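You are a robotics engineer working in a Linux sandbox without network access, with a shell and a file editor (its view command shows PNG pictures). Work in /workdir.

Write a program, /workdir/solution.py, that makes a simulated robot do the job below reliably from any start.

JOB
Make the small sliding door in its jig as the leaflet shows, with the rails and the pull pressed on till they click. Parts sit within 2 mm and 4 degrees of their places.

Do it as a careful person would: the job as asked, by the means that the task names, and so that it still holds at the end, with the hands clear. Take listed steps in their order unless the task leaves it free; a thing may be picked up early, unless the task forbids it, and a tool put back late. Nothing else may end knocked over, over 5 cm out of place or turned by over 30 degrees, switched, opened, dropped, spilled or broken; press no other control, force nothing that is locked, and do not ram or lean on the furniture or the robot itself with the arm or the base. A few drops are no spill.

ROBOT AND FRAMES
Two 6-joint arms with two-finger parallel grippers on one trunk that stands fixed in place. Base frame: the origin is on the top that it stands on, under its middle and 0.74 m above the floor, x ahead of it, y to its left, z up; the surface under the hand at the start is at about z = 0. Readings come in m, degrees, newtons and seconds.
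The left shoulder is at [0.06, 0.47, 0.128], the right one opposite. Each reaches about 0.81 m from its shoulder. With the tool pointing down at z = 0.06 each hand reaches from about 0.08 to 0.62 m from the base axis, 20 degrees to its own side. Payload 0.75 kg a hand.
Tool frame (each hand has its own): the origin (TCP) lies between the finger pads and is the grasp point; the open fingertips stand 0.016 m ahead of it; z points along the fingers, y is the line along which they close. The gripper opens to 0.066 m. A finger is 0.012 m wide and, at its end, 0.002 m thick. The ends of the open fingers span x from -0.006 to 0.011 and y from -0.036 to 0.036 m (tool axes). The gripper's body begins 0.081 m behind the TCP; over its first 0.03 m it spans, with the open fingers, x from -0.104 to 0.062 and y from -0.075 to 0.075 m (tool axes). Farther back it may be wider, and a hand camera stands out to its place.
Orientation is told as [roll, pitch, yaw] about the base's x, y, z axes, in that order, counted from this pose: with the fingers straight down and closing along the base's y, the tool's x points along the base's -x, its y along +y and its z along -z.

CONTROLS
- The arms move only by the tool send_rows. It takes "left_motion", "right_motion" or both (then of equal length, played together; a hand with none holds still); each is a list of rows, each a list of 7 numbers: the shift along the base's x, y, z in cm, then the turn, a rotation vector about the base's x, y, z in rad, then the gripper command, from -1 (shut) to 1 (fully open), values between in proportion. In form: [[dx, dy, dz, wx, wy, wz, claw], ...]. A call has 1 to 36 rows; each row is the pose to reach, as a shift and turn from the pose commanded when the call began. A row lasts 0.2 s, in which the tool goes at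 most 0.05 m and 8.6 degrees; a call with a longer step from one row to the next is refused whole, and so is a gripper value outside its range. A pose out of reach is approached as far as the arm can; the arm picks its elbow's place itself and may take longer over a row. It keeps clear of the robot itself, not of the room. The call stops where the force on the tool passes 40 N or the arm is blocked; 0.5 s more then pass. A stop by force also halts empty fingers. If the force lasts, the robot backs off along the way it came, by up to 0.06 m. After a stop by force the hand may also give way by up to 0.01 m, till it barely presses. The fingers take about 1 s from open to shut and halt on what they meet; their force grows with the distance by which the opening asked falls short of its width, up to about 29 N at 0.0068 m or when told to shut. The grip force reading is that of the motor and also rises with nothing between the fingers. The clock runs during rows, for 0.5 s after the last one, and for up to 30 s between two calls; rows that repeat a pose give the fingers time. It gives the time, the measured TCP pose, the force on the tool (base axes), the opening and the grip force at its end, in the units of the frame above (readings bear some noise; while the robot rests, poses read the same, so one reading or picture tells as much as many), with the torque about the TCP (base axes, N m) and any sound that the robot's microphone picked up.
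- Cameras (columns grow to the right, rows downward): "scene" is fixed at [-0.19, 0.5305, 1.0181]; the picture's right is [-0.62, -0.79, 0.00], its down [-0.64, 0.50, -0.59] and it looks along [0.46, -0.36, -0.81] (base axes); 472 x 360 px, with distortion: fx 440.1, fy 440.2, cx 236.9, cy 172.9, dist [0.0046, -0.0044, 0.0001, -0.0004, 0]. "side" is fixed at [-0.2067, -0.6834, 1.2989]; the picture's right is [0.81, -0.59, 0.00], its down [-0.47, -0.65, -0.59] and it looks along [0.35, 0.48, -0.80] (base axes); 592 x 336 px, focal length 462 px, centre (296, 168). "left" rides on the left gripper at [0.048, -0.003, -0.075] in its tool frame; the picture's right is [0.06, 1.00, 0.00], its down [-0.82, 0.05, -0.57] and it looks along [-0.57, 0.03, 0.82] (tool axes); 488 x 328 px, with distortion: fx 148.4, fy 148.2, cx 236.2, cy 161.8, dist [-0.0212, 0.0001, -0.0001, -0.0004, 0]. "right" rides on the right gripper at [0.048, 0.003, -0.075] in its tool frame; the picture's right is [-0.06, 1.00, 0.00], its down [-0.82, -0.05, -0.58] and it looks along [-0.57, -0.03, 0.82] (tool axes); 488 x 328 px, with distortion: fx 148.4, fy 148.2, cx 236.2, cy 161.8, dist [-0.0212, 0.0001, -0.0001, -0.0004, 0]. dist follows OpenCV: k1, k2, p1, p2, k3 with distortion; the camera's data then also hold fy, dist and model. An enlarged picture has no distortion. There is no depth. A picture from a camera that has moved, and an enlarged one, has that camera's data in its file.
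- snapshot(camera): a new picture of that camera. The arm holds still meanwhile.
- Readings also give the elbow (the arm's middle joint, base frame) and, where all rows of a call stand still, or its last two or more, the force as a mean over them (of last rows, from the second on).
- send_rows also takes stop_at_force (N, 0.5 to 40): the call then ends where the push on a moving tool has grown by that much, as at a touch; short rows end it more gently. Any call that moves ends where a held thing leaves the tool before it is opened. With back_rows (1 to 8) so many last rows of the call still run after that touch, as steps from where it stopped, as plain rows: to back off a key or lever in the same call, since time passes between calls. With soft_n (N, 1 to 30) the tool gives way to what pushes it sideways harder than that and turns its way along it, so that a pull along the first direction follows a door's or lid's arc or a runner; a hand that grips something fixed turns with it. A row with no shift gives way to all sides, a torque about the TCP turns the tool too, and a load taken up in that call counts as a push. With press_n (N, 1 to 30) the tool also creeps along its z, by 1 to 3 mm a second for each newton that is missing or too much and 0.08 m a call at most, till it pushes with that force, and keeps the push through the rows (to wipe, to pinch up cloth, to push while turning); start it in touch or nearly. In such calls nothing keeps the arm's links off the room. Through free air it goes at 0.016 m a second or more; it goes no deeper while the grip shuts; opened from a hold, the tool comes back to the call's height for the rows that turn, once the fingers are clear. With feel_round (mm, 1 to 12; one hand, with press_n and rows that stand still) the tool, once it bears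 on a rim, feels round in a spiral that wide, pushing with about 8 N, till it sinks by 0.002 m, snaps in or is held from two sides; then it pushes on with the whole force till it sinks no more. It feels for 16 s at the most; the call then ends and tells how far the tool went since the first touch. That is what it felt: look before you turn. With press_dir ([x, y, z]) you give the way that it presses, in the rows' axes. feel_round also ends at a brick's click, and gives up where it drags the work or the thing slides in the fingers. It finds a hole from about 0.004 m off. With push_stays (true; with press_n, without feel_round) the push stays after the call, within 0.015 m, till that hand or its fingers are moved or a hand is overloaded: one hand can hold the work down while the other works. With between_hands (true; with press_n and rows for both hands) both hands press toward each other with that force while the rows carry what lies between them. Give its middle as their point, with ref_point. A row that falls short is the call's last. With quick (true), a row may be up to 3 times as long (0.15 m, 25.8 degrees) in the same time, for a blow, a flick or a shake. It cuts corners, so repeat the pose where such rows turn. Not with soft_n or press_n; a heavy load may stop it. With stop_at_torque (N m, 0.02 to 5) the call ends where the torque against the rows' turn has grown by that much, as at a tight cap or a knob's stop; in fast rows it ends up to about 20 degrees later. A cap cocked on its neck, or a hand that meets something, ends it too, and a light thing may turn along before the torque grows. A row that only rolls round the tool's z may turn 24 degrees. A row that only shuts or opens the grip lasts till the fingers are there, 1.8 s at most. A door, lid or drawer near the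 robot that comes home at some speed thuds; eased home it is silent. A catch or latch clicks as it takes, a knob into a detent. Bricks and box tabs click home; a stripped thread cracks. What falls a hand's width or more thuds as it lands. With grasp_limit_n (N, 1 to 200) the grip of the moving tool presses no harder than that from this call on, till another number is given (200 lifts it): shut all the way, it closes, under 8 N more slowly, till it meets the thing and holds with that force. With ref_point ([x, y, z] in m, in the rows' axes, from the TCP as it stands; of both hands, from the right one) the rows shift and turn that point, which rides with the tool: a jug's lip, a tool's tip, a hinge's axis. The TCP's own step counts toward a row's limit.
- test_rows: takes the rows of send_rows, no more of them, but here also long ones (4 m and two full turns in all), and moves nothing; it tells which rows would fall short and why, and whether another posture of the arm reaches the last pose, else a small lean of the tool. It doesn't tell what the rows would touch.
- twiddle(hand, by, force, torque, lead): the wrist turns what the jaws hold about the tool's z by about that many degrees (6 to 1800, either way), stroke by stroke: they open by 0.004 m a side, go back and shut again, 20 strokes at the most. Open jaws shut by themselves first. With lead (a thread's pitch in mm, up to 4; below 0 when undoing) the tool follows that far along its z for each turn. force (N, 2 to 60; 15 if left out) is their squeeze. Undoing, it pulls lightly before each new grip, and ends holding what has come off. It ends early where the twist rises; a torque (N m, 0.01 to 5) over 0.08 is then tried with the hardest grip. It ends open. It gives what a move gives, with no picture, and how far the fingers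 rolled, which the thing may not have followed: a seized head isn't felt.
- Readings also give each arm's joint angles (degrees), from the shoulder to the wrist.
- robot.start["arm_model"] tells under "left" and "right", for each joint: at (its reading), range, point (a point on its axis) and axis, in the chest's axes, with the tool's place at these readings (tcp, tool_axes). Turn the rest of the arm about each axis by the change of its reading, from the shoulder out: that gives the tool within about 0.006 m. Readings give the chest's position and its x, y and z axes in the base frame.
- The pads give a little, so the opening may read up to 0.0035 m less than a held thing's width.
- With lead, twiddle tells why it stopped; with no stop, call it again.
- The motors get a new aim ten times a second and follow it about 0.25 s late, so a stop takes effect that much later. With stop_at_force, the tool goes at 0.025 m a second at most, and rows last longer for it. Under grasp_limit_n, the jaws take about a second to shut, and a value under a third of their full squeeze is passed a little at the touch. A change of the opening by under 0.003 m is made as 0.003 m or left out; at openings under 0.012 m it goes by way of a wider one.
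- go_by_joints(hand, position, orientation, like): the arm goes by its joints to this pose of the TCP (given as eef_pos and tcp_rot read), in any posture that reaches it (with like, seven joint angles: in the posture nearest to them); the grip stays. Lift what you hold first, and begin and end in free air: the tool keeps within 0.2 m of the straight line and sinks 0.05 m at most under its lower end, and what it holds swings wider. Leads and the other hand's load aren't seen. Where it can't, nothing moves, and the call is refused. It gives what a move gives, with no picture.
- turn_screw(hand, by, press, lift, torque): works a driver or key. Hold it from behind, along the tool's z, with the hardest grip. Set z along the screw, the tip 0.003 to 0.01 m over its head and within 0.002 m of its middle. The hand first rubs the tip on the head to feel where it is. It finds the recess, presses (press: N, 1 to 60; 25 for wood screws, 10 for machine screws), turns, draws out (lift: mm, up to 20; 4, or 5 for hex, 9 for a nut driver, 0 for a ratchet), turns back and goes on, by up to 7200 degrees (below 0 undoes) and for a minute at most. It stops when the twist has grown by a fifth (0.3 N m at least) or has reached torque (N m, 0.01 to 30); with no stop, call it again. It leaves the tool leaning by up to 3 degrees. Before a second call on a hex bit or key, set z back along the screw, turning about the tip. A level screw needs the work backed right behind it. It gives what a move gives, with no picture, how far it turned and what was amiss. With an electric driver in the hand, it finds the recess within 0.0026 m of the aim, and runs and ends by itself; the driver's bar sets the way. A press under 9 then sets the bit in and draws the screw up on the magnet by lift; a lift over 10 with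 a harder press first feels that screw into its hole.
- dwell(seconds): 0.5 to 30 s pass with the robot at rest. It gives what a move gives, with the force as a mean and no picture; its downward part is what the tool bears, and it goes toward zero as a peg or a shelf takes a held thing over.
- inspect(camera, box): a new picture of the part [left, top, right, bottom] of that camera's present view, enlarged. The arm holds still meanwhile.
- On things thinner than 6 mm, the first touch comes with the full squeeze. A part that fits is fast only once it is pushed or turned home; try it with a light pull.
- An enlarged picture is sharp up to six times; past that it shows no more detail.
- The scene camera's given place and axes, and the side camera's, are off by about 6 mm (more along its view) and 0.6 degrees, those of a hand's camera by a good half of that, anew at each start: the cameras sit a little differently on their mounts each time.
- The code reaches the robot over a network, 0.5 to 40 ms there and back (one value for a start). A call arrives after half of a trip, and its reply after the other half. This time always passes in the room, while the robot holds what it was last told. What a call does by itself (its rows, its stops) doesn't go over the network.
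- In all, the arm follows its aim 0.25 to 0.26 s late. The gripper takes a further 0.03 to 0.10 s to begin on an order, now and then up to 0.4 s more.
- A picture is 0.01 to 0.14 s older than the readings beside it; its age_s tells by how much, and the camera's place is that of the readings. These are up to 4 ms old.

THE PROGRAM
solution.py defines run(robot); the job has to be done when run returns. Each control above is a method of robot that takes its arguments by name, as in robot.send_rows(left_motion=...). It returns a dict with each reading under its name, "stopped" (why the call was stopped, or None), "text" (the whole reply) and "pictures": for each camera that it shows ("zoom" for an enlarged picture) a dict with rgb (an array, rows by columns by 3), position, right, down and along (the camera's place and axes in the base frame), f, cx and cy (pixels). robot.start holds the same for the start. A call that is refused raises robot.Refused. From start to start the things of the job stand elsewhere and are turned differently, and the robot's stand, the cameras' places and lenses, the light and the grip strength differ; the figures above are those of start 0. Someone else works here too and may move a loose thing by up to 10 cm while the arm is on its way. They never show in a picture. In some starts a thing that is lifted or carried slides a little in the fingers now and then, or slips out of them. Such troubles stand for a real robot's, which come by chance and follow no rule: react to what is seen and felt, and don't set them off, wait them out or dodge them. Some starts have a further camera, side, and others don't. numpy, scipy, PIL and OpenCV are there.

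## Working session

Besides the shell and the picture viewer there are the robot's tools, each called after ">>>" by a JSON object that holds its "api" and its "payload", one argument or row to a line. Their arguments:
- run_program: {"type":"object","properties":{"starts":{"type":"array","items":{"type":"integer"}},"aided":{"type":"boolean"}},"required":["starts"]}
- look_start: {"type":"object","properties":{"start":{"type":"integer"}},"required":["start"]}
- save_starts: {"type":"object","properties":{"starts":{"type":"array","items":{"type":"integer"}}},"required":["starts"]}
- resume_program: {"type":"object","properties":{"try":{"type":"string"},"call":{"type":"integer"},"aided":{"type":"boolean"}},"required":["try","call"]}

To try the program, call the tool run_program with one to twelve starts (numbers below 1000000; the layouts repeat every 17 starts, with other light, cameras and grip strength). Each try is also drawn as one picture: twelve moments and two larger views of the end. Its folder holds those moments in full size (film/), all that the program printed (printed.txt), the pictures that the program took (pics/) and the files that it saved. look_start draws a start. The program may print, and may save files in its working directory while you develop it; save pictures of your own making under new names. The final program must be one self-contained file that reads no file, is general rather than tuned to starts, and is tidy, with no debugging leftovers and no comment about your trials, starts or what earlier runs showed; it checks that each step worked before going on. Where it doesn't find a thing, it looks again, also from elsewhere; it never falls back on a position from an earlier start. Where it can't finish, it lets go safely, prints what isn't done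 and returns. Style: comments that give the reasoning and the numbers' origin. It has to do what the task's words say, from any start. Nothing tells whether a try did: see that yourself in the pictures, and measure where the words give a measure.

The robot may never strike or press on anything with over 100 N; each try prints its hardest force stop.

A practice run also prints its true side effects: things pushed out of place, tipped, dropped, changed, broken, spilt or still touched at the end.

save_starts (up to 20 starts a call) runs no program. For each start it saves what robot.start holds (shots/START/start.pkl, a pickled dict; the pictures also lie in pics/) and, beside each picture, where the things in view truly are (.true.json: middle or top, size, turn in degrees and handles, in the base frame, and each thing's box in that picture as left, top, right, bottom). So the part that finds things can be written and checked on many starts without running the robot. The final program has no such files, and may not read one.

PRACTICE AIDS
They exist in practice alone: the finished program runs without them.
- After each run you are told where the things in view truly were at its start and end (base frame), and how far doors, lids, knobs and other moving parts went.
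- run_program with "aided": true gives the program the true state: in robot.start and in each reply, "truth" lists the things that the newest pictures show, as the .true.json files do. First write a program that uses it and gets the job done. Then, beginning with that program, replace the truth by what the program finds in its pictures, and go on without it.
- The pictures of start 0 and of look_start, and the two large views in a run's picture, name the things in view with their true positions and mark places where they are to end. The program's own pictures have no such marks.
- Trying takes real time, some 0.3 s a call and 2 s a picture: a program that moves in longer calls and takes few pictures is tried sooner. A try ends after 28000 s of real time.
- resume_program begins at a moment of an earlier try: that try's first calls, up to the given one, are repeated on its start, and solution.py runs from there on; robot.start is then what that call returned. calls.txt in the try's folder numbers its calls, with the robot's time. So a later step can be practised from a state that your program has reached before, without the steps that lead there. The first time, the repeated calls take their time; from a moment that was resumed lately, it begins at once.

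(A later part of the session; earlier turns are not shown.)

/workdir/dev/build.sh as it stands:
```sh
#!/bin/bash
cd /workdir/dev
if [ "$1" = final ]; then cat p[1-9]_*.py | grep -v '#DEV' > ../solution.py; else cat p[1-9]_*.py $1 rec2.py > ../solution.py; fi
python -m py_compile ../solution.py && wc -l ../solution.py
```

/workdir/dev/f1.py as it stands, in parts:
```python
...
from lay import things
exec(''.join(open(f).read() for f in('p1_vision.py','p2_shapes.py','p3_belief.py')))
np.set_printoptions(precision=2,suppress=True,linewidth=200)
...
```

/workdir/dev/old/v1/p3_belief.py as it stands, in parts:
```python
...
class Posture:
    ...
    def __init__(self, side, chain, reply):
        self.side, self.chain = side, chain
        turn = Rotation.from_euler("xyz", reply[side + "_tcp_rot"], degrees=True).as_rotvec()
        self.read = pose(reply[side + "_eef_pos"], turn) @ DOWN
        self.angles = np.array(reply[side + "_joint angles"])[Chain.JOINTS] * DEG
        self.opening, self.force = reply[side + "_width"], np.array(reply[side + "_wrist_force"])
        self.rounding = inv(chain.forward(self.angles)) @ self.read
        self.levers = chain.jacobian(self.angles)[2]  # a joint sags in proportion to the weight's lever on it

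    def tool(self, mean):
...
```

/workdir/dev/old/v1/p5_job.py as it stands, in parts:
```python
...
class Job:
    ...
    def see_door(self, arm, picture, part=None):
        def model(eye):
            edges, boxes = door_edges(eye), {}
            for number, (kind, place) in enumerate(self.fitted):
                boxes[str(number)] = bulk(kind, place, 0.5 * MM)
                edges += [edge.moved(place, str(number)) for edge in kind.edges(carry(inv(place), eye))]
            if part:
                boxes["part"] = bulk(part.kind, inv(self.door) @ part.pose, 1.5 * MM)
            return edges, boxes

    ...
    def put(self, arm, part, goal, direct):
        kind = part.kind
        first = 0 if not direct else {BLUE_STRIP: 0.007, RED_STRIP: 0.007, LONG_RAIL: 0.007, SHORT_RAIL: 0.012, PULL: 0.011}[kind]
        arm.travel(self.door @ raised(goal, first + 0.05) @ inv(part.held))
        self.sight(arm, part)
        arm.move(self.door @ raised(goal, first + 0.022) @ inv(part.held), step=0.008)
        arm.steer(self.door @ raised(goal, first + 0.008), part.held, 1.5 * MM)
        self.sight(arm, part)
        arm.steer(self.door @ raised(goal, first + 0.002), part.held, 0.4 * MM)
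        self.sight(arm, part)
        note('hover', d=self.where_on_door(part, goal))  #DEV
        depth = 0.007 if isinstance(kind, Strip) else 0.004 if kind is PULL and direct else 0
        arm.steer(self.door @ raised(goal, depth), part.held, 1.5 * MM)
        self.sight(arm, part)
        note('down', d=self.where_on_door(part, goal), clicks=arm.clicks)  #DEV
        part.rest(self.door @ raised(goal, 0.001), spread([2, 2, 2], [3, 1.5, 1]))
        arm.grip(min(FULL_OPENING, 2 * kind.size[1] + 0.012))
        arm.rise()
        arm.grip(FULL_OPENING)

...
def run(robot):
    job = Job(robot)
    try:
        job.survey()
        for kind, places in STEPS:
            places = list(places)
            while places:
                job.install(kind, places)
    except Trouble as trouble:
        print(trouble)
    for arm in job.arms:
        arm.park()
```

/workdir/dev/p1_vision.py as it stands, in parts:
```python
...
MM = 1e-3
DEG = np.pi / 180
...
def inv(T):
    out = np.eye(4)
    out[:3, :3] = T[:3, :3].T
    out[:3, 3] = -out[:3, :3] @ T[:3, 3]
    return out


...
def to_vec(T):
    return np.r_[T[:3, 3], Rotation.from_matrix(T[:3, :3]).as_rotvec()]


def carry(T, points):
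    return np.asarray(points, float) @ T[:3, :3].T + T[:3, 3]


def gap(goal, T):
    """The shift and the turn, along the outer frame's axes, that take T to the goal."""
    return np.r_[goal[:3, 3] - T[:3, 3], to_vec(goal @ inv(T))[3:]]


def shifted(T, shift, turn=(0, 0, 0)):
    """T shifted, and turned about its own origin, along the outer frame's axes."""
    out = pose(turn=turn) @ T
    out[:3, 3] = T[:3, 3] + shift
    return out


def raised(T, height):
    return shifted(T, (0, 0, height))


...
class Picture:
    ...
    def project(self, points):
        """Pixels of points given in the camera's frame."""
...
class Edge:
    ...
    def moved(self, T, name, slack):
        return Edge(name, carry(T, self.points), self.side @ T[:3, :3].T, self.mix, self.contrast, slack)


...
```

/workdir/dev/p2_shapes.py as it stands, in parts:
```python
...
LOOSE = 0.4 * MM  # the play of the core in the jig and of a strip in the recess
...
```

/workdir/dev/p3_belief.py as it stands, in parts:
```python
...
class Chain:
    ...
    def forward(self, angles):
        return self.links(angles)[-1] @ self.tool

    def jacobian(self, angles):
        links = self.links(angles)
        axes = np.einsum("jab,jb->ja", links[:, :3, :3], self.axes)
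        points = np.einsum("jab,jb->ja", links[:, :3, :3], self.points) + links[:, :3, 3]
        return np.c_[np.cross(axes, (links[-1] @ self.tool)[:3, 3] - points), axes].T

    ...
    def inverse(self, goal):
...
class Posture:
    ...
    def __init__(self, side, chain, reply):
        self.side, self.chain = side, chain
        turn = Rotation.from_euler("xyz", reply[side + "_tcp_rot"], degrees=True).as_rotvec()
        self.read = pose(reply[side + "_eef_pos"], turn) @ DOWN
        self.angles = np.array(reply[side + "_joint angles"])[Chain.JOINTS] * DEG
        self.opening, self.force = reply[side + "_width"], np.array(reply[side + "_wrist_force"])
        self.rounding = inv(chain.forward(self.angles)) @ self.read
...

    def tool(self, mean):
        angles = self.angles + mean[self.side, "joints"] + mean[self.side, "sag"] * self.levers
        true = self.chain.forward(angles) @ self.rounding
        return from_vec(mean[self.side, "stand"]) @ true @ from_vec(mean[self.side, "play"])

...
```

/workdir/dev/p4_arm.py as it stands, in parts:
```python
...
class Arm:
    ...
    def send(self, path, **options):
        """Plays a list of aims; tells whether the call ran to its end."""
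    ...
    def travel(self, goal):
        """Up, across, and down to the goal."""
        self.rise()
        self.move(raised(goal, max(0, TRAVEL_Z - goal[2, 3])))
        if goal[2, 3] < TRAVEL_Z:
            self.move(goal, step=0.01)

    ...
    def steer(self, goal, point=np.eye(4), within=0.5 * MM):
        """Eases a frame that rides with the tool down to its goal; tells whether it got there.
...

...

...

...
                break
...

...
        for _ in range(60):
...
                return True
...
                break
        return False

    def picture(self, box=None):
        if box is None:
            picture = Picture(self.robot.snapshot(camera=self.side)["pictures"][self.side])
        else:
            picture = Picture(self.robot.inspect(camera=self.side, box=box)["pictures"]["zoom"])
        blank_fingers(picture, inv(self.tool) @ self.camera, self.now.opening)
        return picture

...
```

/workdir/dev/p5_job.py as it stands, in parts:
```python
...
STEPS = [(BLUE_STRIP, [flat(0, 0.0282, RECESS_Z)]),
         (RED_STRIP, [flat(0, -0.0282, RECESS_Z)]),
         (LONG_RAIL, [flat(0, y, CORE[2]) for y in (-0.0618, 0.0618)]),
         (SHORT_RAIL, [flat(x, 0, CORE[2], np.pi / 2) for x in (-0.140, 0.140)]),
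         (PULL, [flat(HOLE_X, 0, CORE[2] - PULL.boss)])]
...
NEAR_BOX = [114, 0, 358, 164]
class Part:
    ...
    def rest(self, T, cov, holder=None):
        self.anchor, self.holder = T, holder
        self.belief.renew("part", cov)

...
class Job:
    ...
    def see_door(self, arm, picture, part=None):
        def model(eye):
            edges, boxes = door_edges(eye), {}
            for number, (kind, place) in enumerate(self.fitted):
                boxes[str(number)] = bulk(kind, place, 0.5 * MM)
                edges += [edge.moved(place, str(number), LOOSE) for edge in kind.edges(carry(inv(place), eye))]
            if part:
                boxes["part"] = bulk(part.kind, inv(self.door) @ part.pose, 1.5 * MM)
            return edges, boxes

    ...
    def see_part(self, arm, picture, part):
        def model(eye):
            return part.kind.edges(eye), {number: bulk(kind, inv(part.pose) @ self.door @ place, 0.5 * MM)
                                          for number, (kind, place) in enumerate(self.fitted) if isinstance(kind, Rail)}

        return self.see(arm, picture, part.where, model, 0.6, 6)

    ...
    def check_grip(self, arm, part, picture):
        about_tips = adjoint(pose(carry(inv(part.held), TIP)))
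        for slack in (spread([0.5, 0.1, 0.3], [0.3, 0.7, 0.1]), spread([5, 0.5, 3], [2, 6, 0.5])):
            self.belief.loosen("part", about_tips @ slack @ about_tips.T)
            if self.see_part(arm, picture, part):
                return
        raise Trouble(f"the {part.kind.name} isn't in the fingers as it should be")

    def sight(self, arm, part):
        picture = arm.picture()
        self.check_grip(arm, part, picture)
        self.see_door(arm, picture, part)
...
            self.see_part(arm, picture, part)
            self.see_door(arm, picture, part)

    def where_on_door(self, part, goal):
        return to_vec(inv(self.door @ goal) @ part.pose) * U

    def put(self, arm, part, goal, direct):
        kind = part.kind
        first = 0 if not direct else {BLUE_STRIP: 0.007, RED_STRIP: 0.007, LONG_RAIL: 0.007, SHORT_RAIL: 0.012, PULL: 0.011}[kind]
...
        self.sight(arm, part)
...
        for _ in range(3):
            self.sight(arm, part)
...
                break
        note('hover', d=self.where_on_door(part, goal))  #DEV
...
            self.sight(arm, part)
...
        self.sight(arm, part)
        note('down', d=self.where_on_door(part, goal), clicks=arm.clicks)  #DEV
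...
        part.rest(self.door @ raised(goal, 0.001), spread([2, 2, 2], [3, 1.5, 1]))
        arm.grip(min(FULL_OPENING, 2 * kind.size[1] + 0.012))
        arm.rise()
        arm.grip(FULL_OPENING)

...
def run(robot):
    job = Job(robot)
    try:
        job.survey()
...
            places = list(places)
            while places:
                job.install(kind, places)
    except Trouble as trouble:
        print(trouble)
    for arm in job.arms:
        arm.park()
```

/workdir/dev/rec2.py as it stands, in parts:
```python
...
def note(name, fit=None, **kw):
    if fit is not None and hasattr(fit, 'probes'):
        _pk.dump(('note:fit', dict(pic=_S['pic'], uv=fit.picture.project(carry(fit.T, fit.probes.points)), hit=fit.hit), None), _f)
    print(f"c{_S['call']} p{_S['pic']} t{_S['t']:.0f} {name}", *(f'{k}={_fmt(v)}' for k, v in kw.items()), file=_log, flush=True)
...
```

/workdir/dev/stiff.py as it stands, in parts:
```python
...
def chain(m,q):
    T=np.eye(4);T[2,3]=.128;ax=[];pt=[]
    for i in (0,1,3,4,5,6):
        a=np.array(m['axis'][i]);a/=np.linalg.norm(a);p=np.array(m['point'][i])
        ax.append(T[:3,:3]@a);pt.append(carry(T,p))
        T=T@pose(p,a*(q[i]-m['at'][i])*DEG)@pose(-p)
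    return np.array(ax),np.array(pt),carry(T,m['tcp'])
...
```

```bash
cd /workdir/dev
cat > ed.py <<'E'
def sub(f,a,b,n=1):
    s=open(f).read(); assert a in s,(f,a); open(f,'w').write(s.replace(a,b) if n==0 else s.replace(a,b,n))
def between(f,a,b,new):
    """replace from the start of a up to (not including) b"""
    s=open(f).read(); i=s.index(a); j=s.index(b,i+1) if b else len(s); open(f,'w').write(s[:i]+new+s[j:])
E
python - <<'E'
from ed import *
f='p3_belief.py'
sub(f,'''        self.levers = chain.jacobian(self.angles)[2]  # a joint sags in proportion to the weight's lever on it
''','''        jacobian = chain.jacobian(self.angles)
        self.levers = jacobian[2]  # a joint sags in proportion to the weight's lever on it
        self.push = np.r_[self.force, reply[side + "_moment"]] @ jacobian[:, 1] / self.levers[1]
''')
f='p4_arm.py'
sub(f,'''    def picture(self, box=None):''','''    def over(self, goal, height):
        """The pose from which the shoulder alone swings a frame down by this height to its goal."""
        arm = goal[:3, 3] - self.chain.shoulder
        turn = np.cross(arm, (0, 0, height)) / np.sum(arm[:2] ** 2)
        return shifted(goal, np.cross(turn, arm), turn)

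    def bend(self, turns):
        return self.send([self.chain.forward(self.chain.inverse(self.aim) + turns)])

    def align(self, goal, point, lever, within):
        """Turns the wrist's joints till the shoulder alone would land the frame on its goal; gives the steps taken."""
        for steps in range(30):
            J = self.chain.jacobian(self.now.angles + self.belief.mean[self.side, "joints"])[:, [1, 3, 4, 5]]
            J[:3] += np.cross(J[3:].T, self.tool[:3, :3] @ point[:3, 3]).T
            turns = np.linalg.solve(J[[0, 1, 2, 5]], gap(goal, self.tool @ point)[[0, 1, 2, 5]])[1:]
            moves = J[:, 1:].T * turns[:, None] * (1, 1, 0, 0, 0, lever)
            note('align', aside=moves.sum(0)[[0, 1, 5]] * 1000, turns=turns / DEG * 10, miss=gap(goal, self.tool @ point) * U)  #DEV
            if np.linalg.norm(moves.sum(0)) < within * (1 + steps / 15):
                break
            turns *= np.linalg.norm(moves, axis=1) > within / 2
            self.bend(np.r_[0, 0, 0, np.clip(0.7 * turns, -0.5 * DEG, 0.5 * DEG)])
        return steps

    def sink(self, height, point, force, step=2 * MM):
        """Lowers a frame by the shoulder alone to a height, or till it pushes with that force."""
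        for _ in range(60):
            left = (self.tool @ point)[2, 3] - height
            note('sink', left=left * 1000, at=to_vec(self.tool @ point) * U, F=self.now.force, push=self.now.push, clicks=self.clicks)  #DEV
            if left < 0.5 * MM:
                return True
            if self.now.push > force or not self.bend(np.eye(6)[1] * np.clip(left, MM, step) / -self.now.levers[1]):
                break
        return False

    def picture(self, box=None):''')
f='p5_job.py'
sub(f,"edge.moved(place, str(number))","edge.moved(place, str(number), LOOSE)")
between(f,"    def sight(self","    def where_on_door",'''    def sight(self, arm, part):
        picture = arm.picture()
        self.check_grip(arm, part, picture)
        self.see_door(arm, picture, part)
        boxes = [[114, 40, 358, 204]]
        if part.kind.size[0] > 0.1:
            ends = carry(inv(arm.camera) @ part.pose, part.kind.size * [(1, 0, 1), (-1, 0, 1)])
            middle = np.clip(picture.project(ends[ends[:, 2].argmax()]), (70, 47), picture.size - (70, 47))
            boxes = [NEAR_BOX, [int(v) for v in np.r_[middle - (70, 47), middle + (70, 47)]]]
        for box in boxes:
            picture = arm.picture(box)
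            self.see_part(arm, picture, part)
            self.see_door(arm, picture, part)

''')
between(f,"        arm.travel(self.door @ raised(goal, first + 0.05)","        part.rest(self.door @ raised(goal, 0.001)",'''        touch = raised(goal, first)
        arm.travel(self.door @ raised(touch, 0.045) @ inv(part.held))
        self.sight(arm, part)
        arm.steer(arm.over(self.door @ touch, 0.012), part.held, 2 * MM)
        arm.sink(touch[2, 3] + 0.006, part.held, 12)
        for _ in range(3):
            self.sight(arm, part)
            if not arm.align(self.door @ touch, part.held, kind.size[0] * bool(kind.period), 0.5 * MM):
                break
        note('hover', d=self.where_on_door(part, goal))  #DEV
        arm.sink(touch[2, 3], part.held, 12)
        note('touch', d=self.where_on_door(part, goal))  #DEV
        if direct and not isinstance(kind, Strip):
            arm.sink(goal[2, 3] - 0.01, part.held, 15)
            self.sight(arm, part)
            note('light', d=self.where_on_door(part, goal), clicks=arm.clicks)  #DEV
            arm.sink(goal[2, 3] - 0.01, part.held, 32)
        self.sight(arm, part)
        note('down', d=self.where_on_door(part, goal), clicks=arm.clicks)  #DEV
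        while arm.now.push > 8:
            arm.bend(np.eye(6)[1] * 3 * MM / arm.now.levers[1])
''')
sub(f,"        for kind, places in STEPS:","        for kind, places in STEPS[2:]:")
E
bash build.sh
```

```text
1168 ../solution.py
```

>>> {"api": "run_program", "payload": {
  "starts": [7,2,0],
  "aided": true
}}

```text
start 7: the program ran to its end; ended at 324 s after 364 calls; force stops 1, the hardest at 40 N; side effects: none; picture: runs/012_start7/film.png
truly, at the start (base frame, m): red blossom strip middle [0.235, 0.401, 0.018], turned -95.0 degrees; blue wave strip middle [0.222, -0.251, 0.018], turned -92.0 degrees; long black rail middle [0.107, 0.168, 0.006], turned 74.0 degrees; short black rail middle [0.339, -0.147, 0.006], turned -151.0 degrees; long black rail middle [0.499, 0.413, 0.006], turned -146.0 degrees; short black rail middle [0.429, -0.189, 0.006], turned 9.0 degrees; brass pull middle [0.096, -0.171, 0.007], turned 68.0 degrees
truly, at the end (base frame, m): red blossom strip middle [0.235, 0.401, 0.018], turned -95.0 degrees; blue wave strip middle [0.215, -0.253, 0.018], turned -92.0 degrees; long black rail middle [0.219, 0.069, 0.024], turned 90.0 degrees; short black rail middle [0.339, -0.147, 0.006], turned -151.0 degrees; long black rail middle [0.395, 0.083, 0.027], turned 118.0 degrees; short black rail middle [0.411, -0.197, 0.007], turned 12.0 degrees; brass pull middle [0.096, -0.171, 0.007], turned 68.0 degrees; door leaflet middle [0.346, -0.152, 0.043], turned -114.0 degrees
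the short rail isn't where it was

start 2: the program ran to its end; ended at 700 s after 832 calls; force stops 1, the hardest at 42 N; side effects: fs pull is still touched; picture: runs/012_start2/film.png
truly, at the start (base frame, m): red blossom strip middle [0.259, 0.303, 0.018], turned -101.0 degrees; blue wave strip middle [0.255, -0.351, 0.018], turned -101.0 degrees; long black rail middle [0.453, 0.151, 0.006], turned 88.0 degrees; short black rail middle [0.443, -0.205, 0.006], turned -88.0 degrees; long black rail middle [0.348, 0.321, 0.006], turned -87.0 degrees; short black rail middle [0.092, -0.316, 0.006], turned -124.0 degrees; brass pull middle [0.509, -0.358, 0.007], turned 72.0 degrees; sliding door core middle [0.281, -0.03, 0.015], turned -90.0 degrees; strip rest middle [0.259, 0.303, 0.008], turned -102.0 degrees; door leaflet middle [0.609, 0.09, 0.133], turned -91.0 degrees; strip rest middle [0.255, -0.351, 0.008], turned -100.0 degrees
truly, at the end (base frame, m): red blossom strip middle [0.259, 0.303, 0.018], turned -101.0 degrees; blue wave strip middle [0.255, -0.351, 0.018], turned -101.0 degrees; long black rail middle [0.343, -0.031, 0.024], turned 90.0 degrees; short black rail middle [0.28, -0.17, 0.024], turned -90.0 degrees; long black rail middle [0.219, -0.03, 0.024], turned -90.0 degrees; short black rail middle [0.281, 0.11, 0.024], turned -90.0 degrees; brass pull middle [0.302, -0.466, 0.256], turned 82.0 degrees; strip rest middle [0.255, -0.351, 0.008], turned -100.0 degrees; strip rest middle [0.259, 0.303, 0.008], turned -102.0 degrees
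the pull isn't in the fingers as it should be

start 0: the program ran to its end; ended at 458 s after 532 calls; force stops 0; side effects: none; picture: runs/012_start0/film.png
truly, at the start (base frame, m): red blossom strip middle [0.253, 0.328, 0.018], turned -88.0 degrees; blue wave strip middle [0.198, -0.308, 0.018], turned -79.0 degrees; long black rail middle [0.123, 0.178, 0.006], turned 68.0 degrees; short black rail middle [0.384, -0.308, 0.006], turned -180.0 degrees; long black rail middle [0.433, 0.416, 0.006], turned 82.0 degrees; short black rail middle [0.377, -0.455, 0.006], turned 107.0 degrees; brass pull middle [0.49, -0.205, 0.007], turned -133.0 degrees; strip rest middle [0.198, -0.308, 0.008], turned -78.0 degrees
truly, at the end (base frame, m): red blossom strip middle [0.253, 0.328, 0.018], turned -88.0 degrees; blue wave strip middle [0.198, -0.308, 0.018], turned -79.0 degrees; long black rail middle [0.342, 0.019, 0.024], turned 90.0 degrees; short black rail middle [0.28, -0.121, 0.024], turned -90.0 degrees; long black rail middle [0.218, 0.019, 0.024], turned 90.0 degrees; short black rail middle [0.33, -0.4, 0.006], turned 116.0 degrees; brass pull middle [0.49, -0.205, 0.007], turned -133.0 degrees
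the short rail isn't in the fingers as it should be
```

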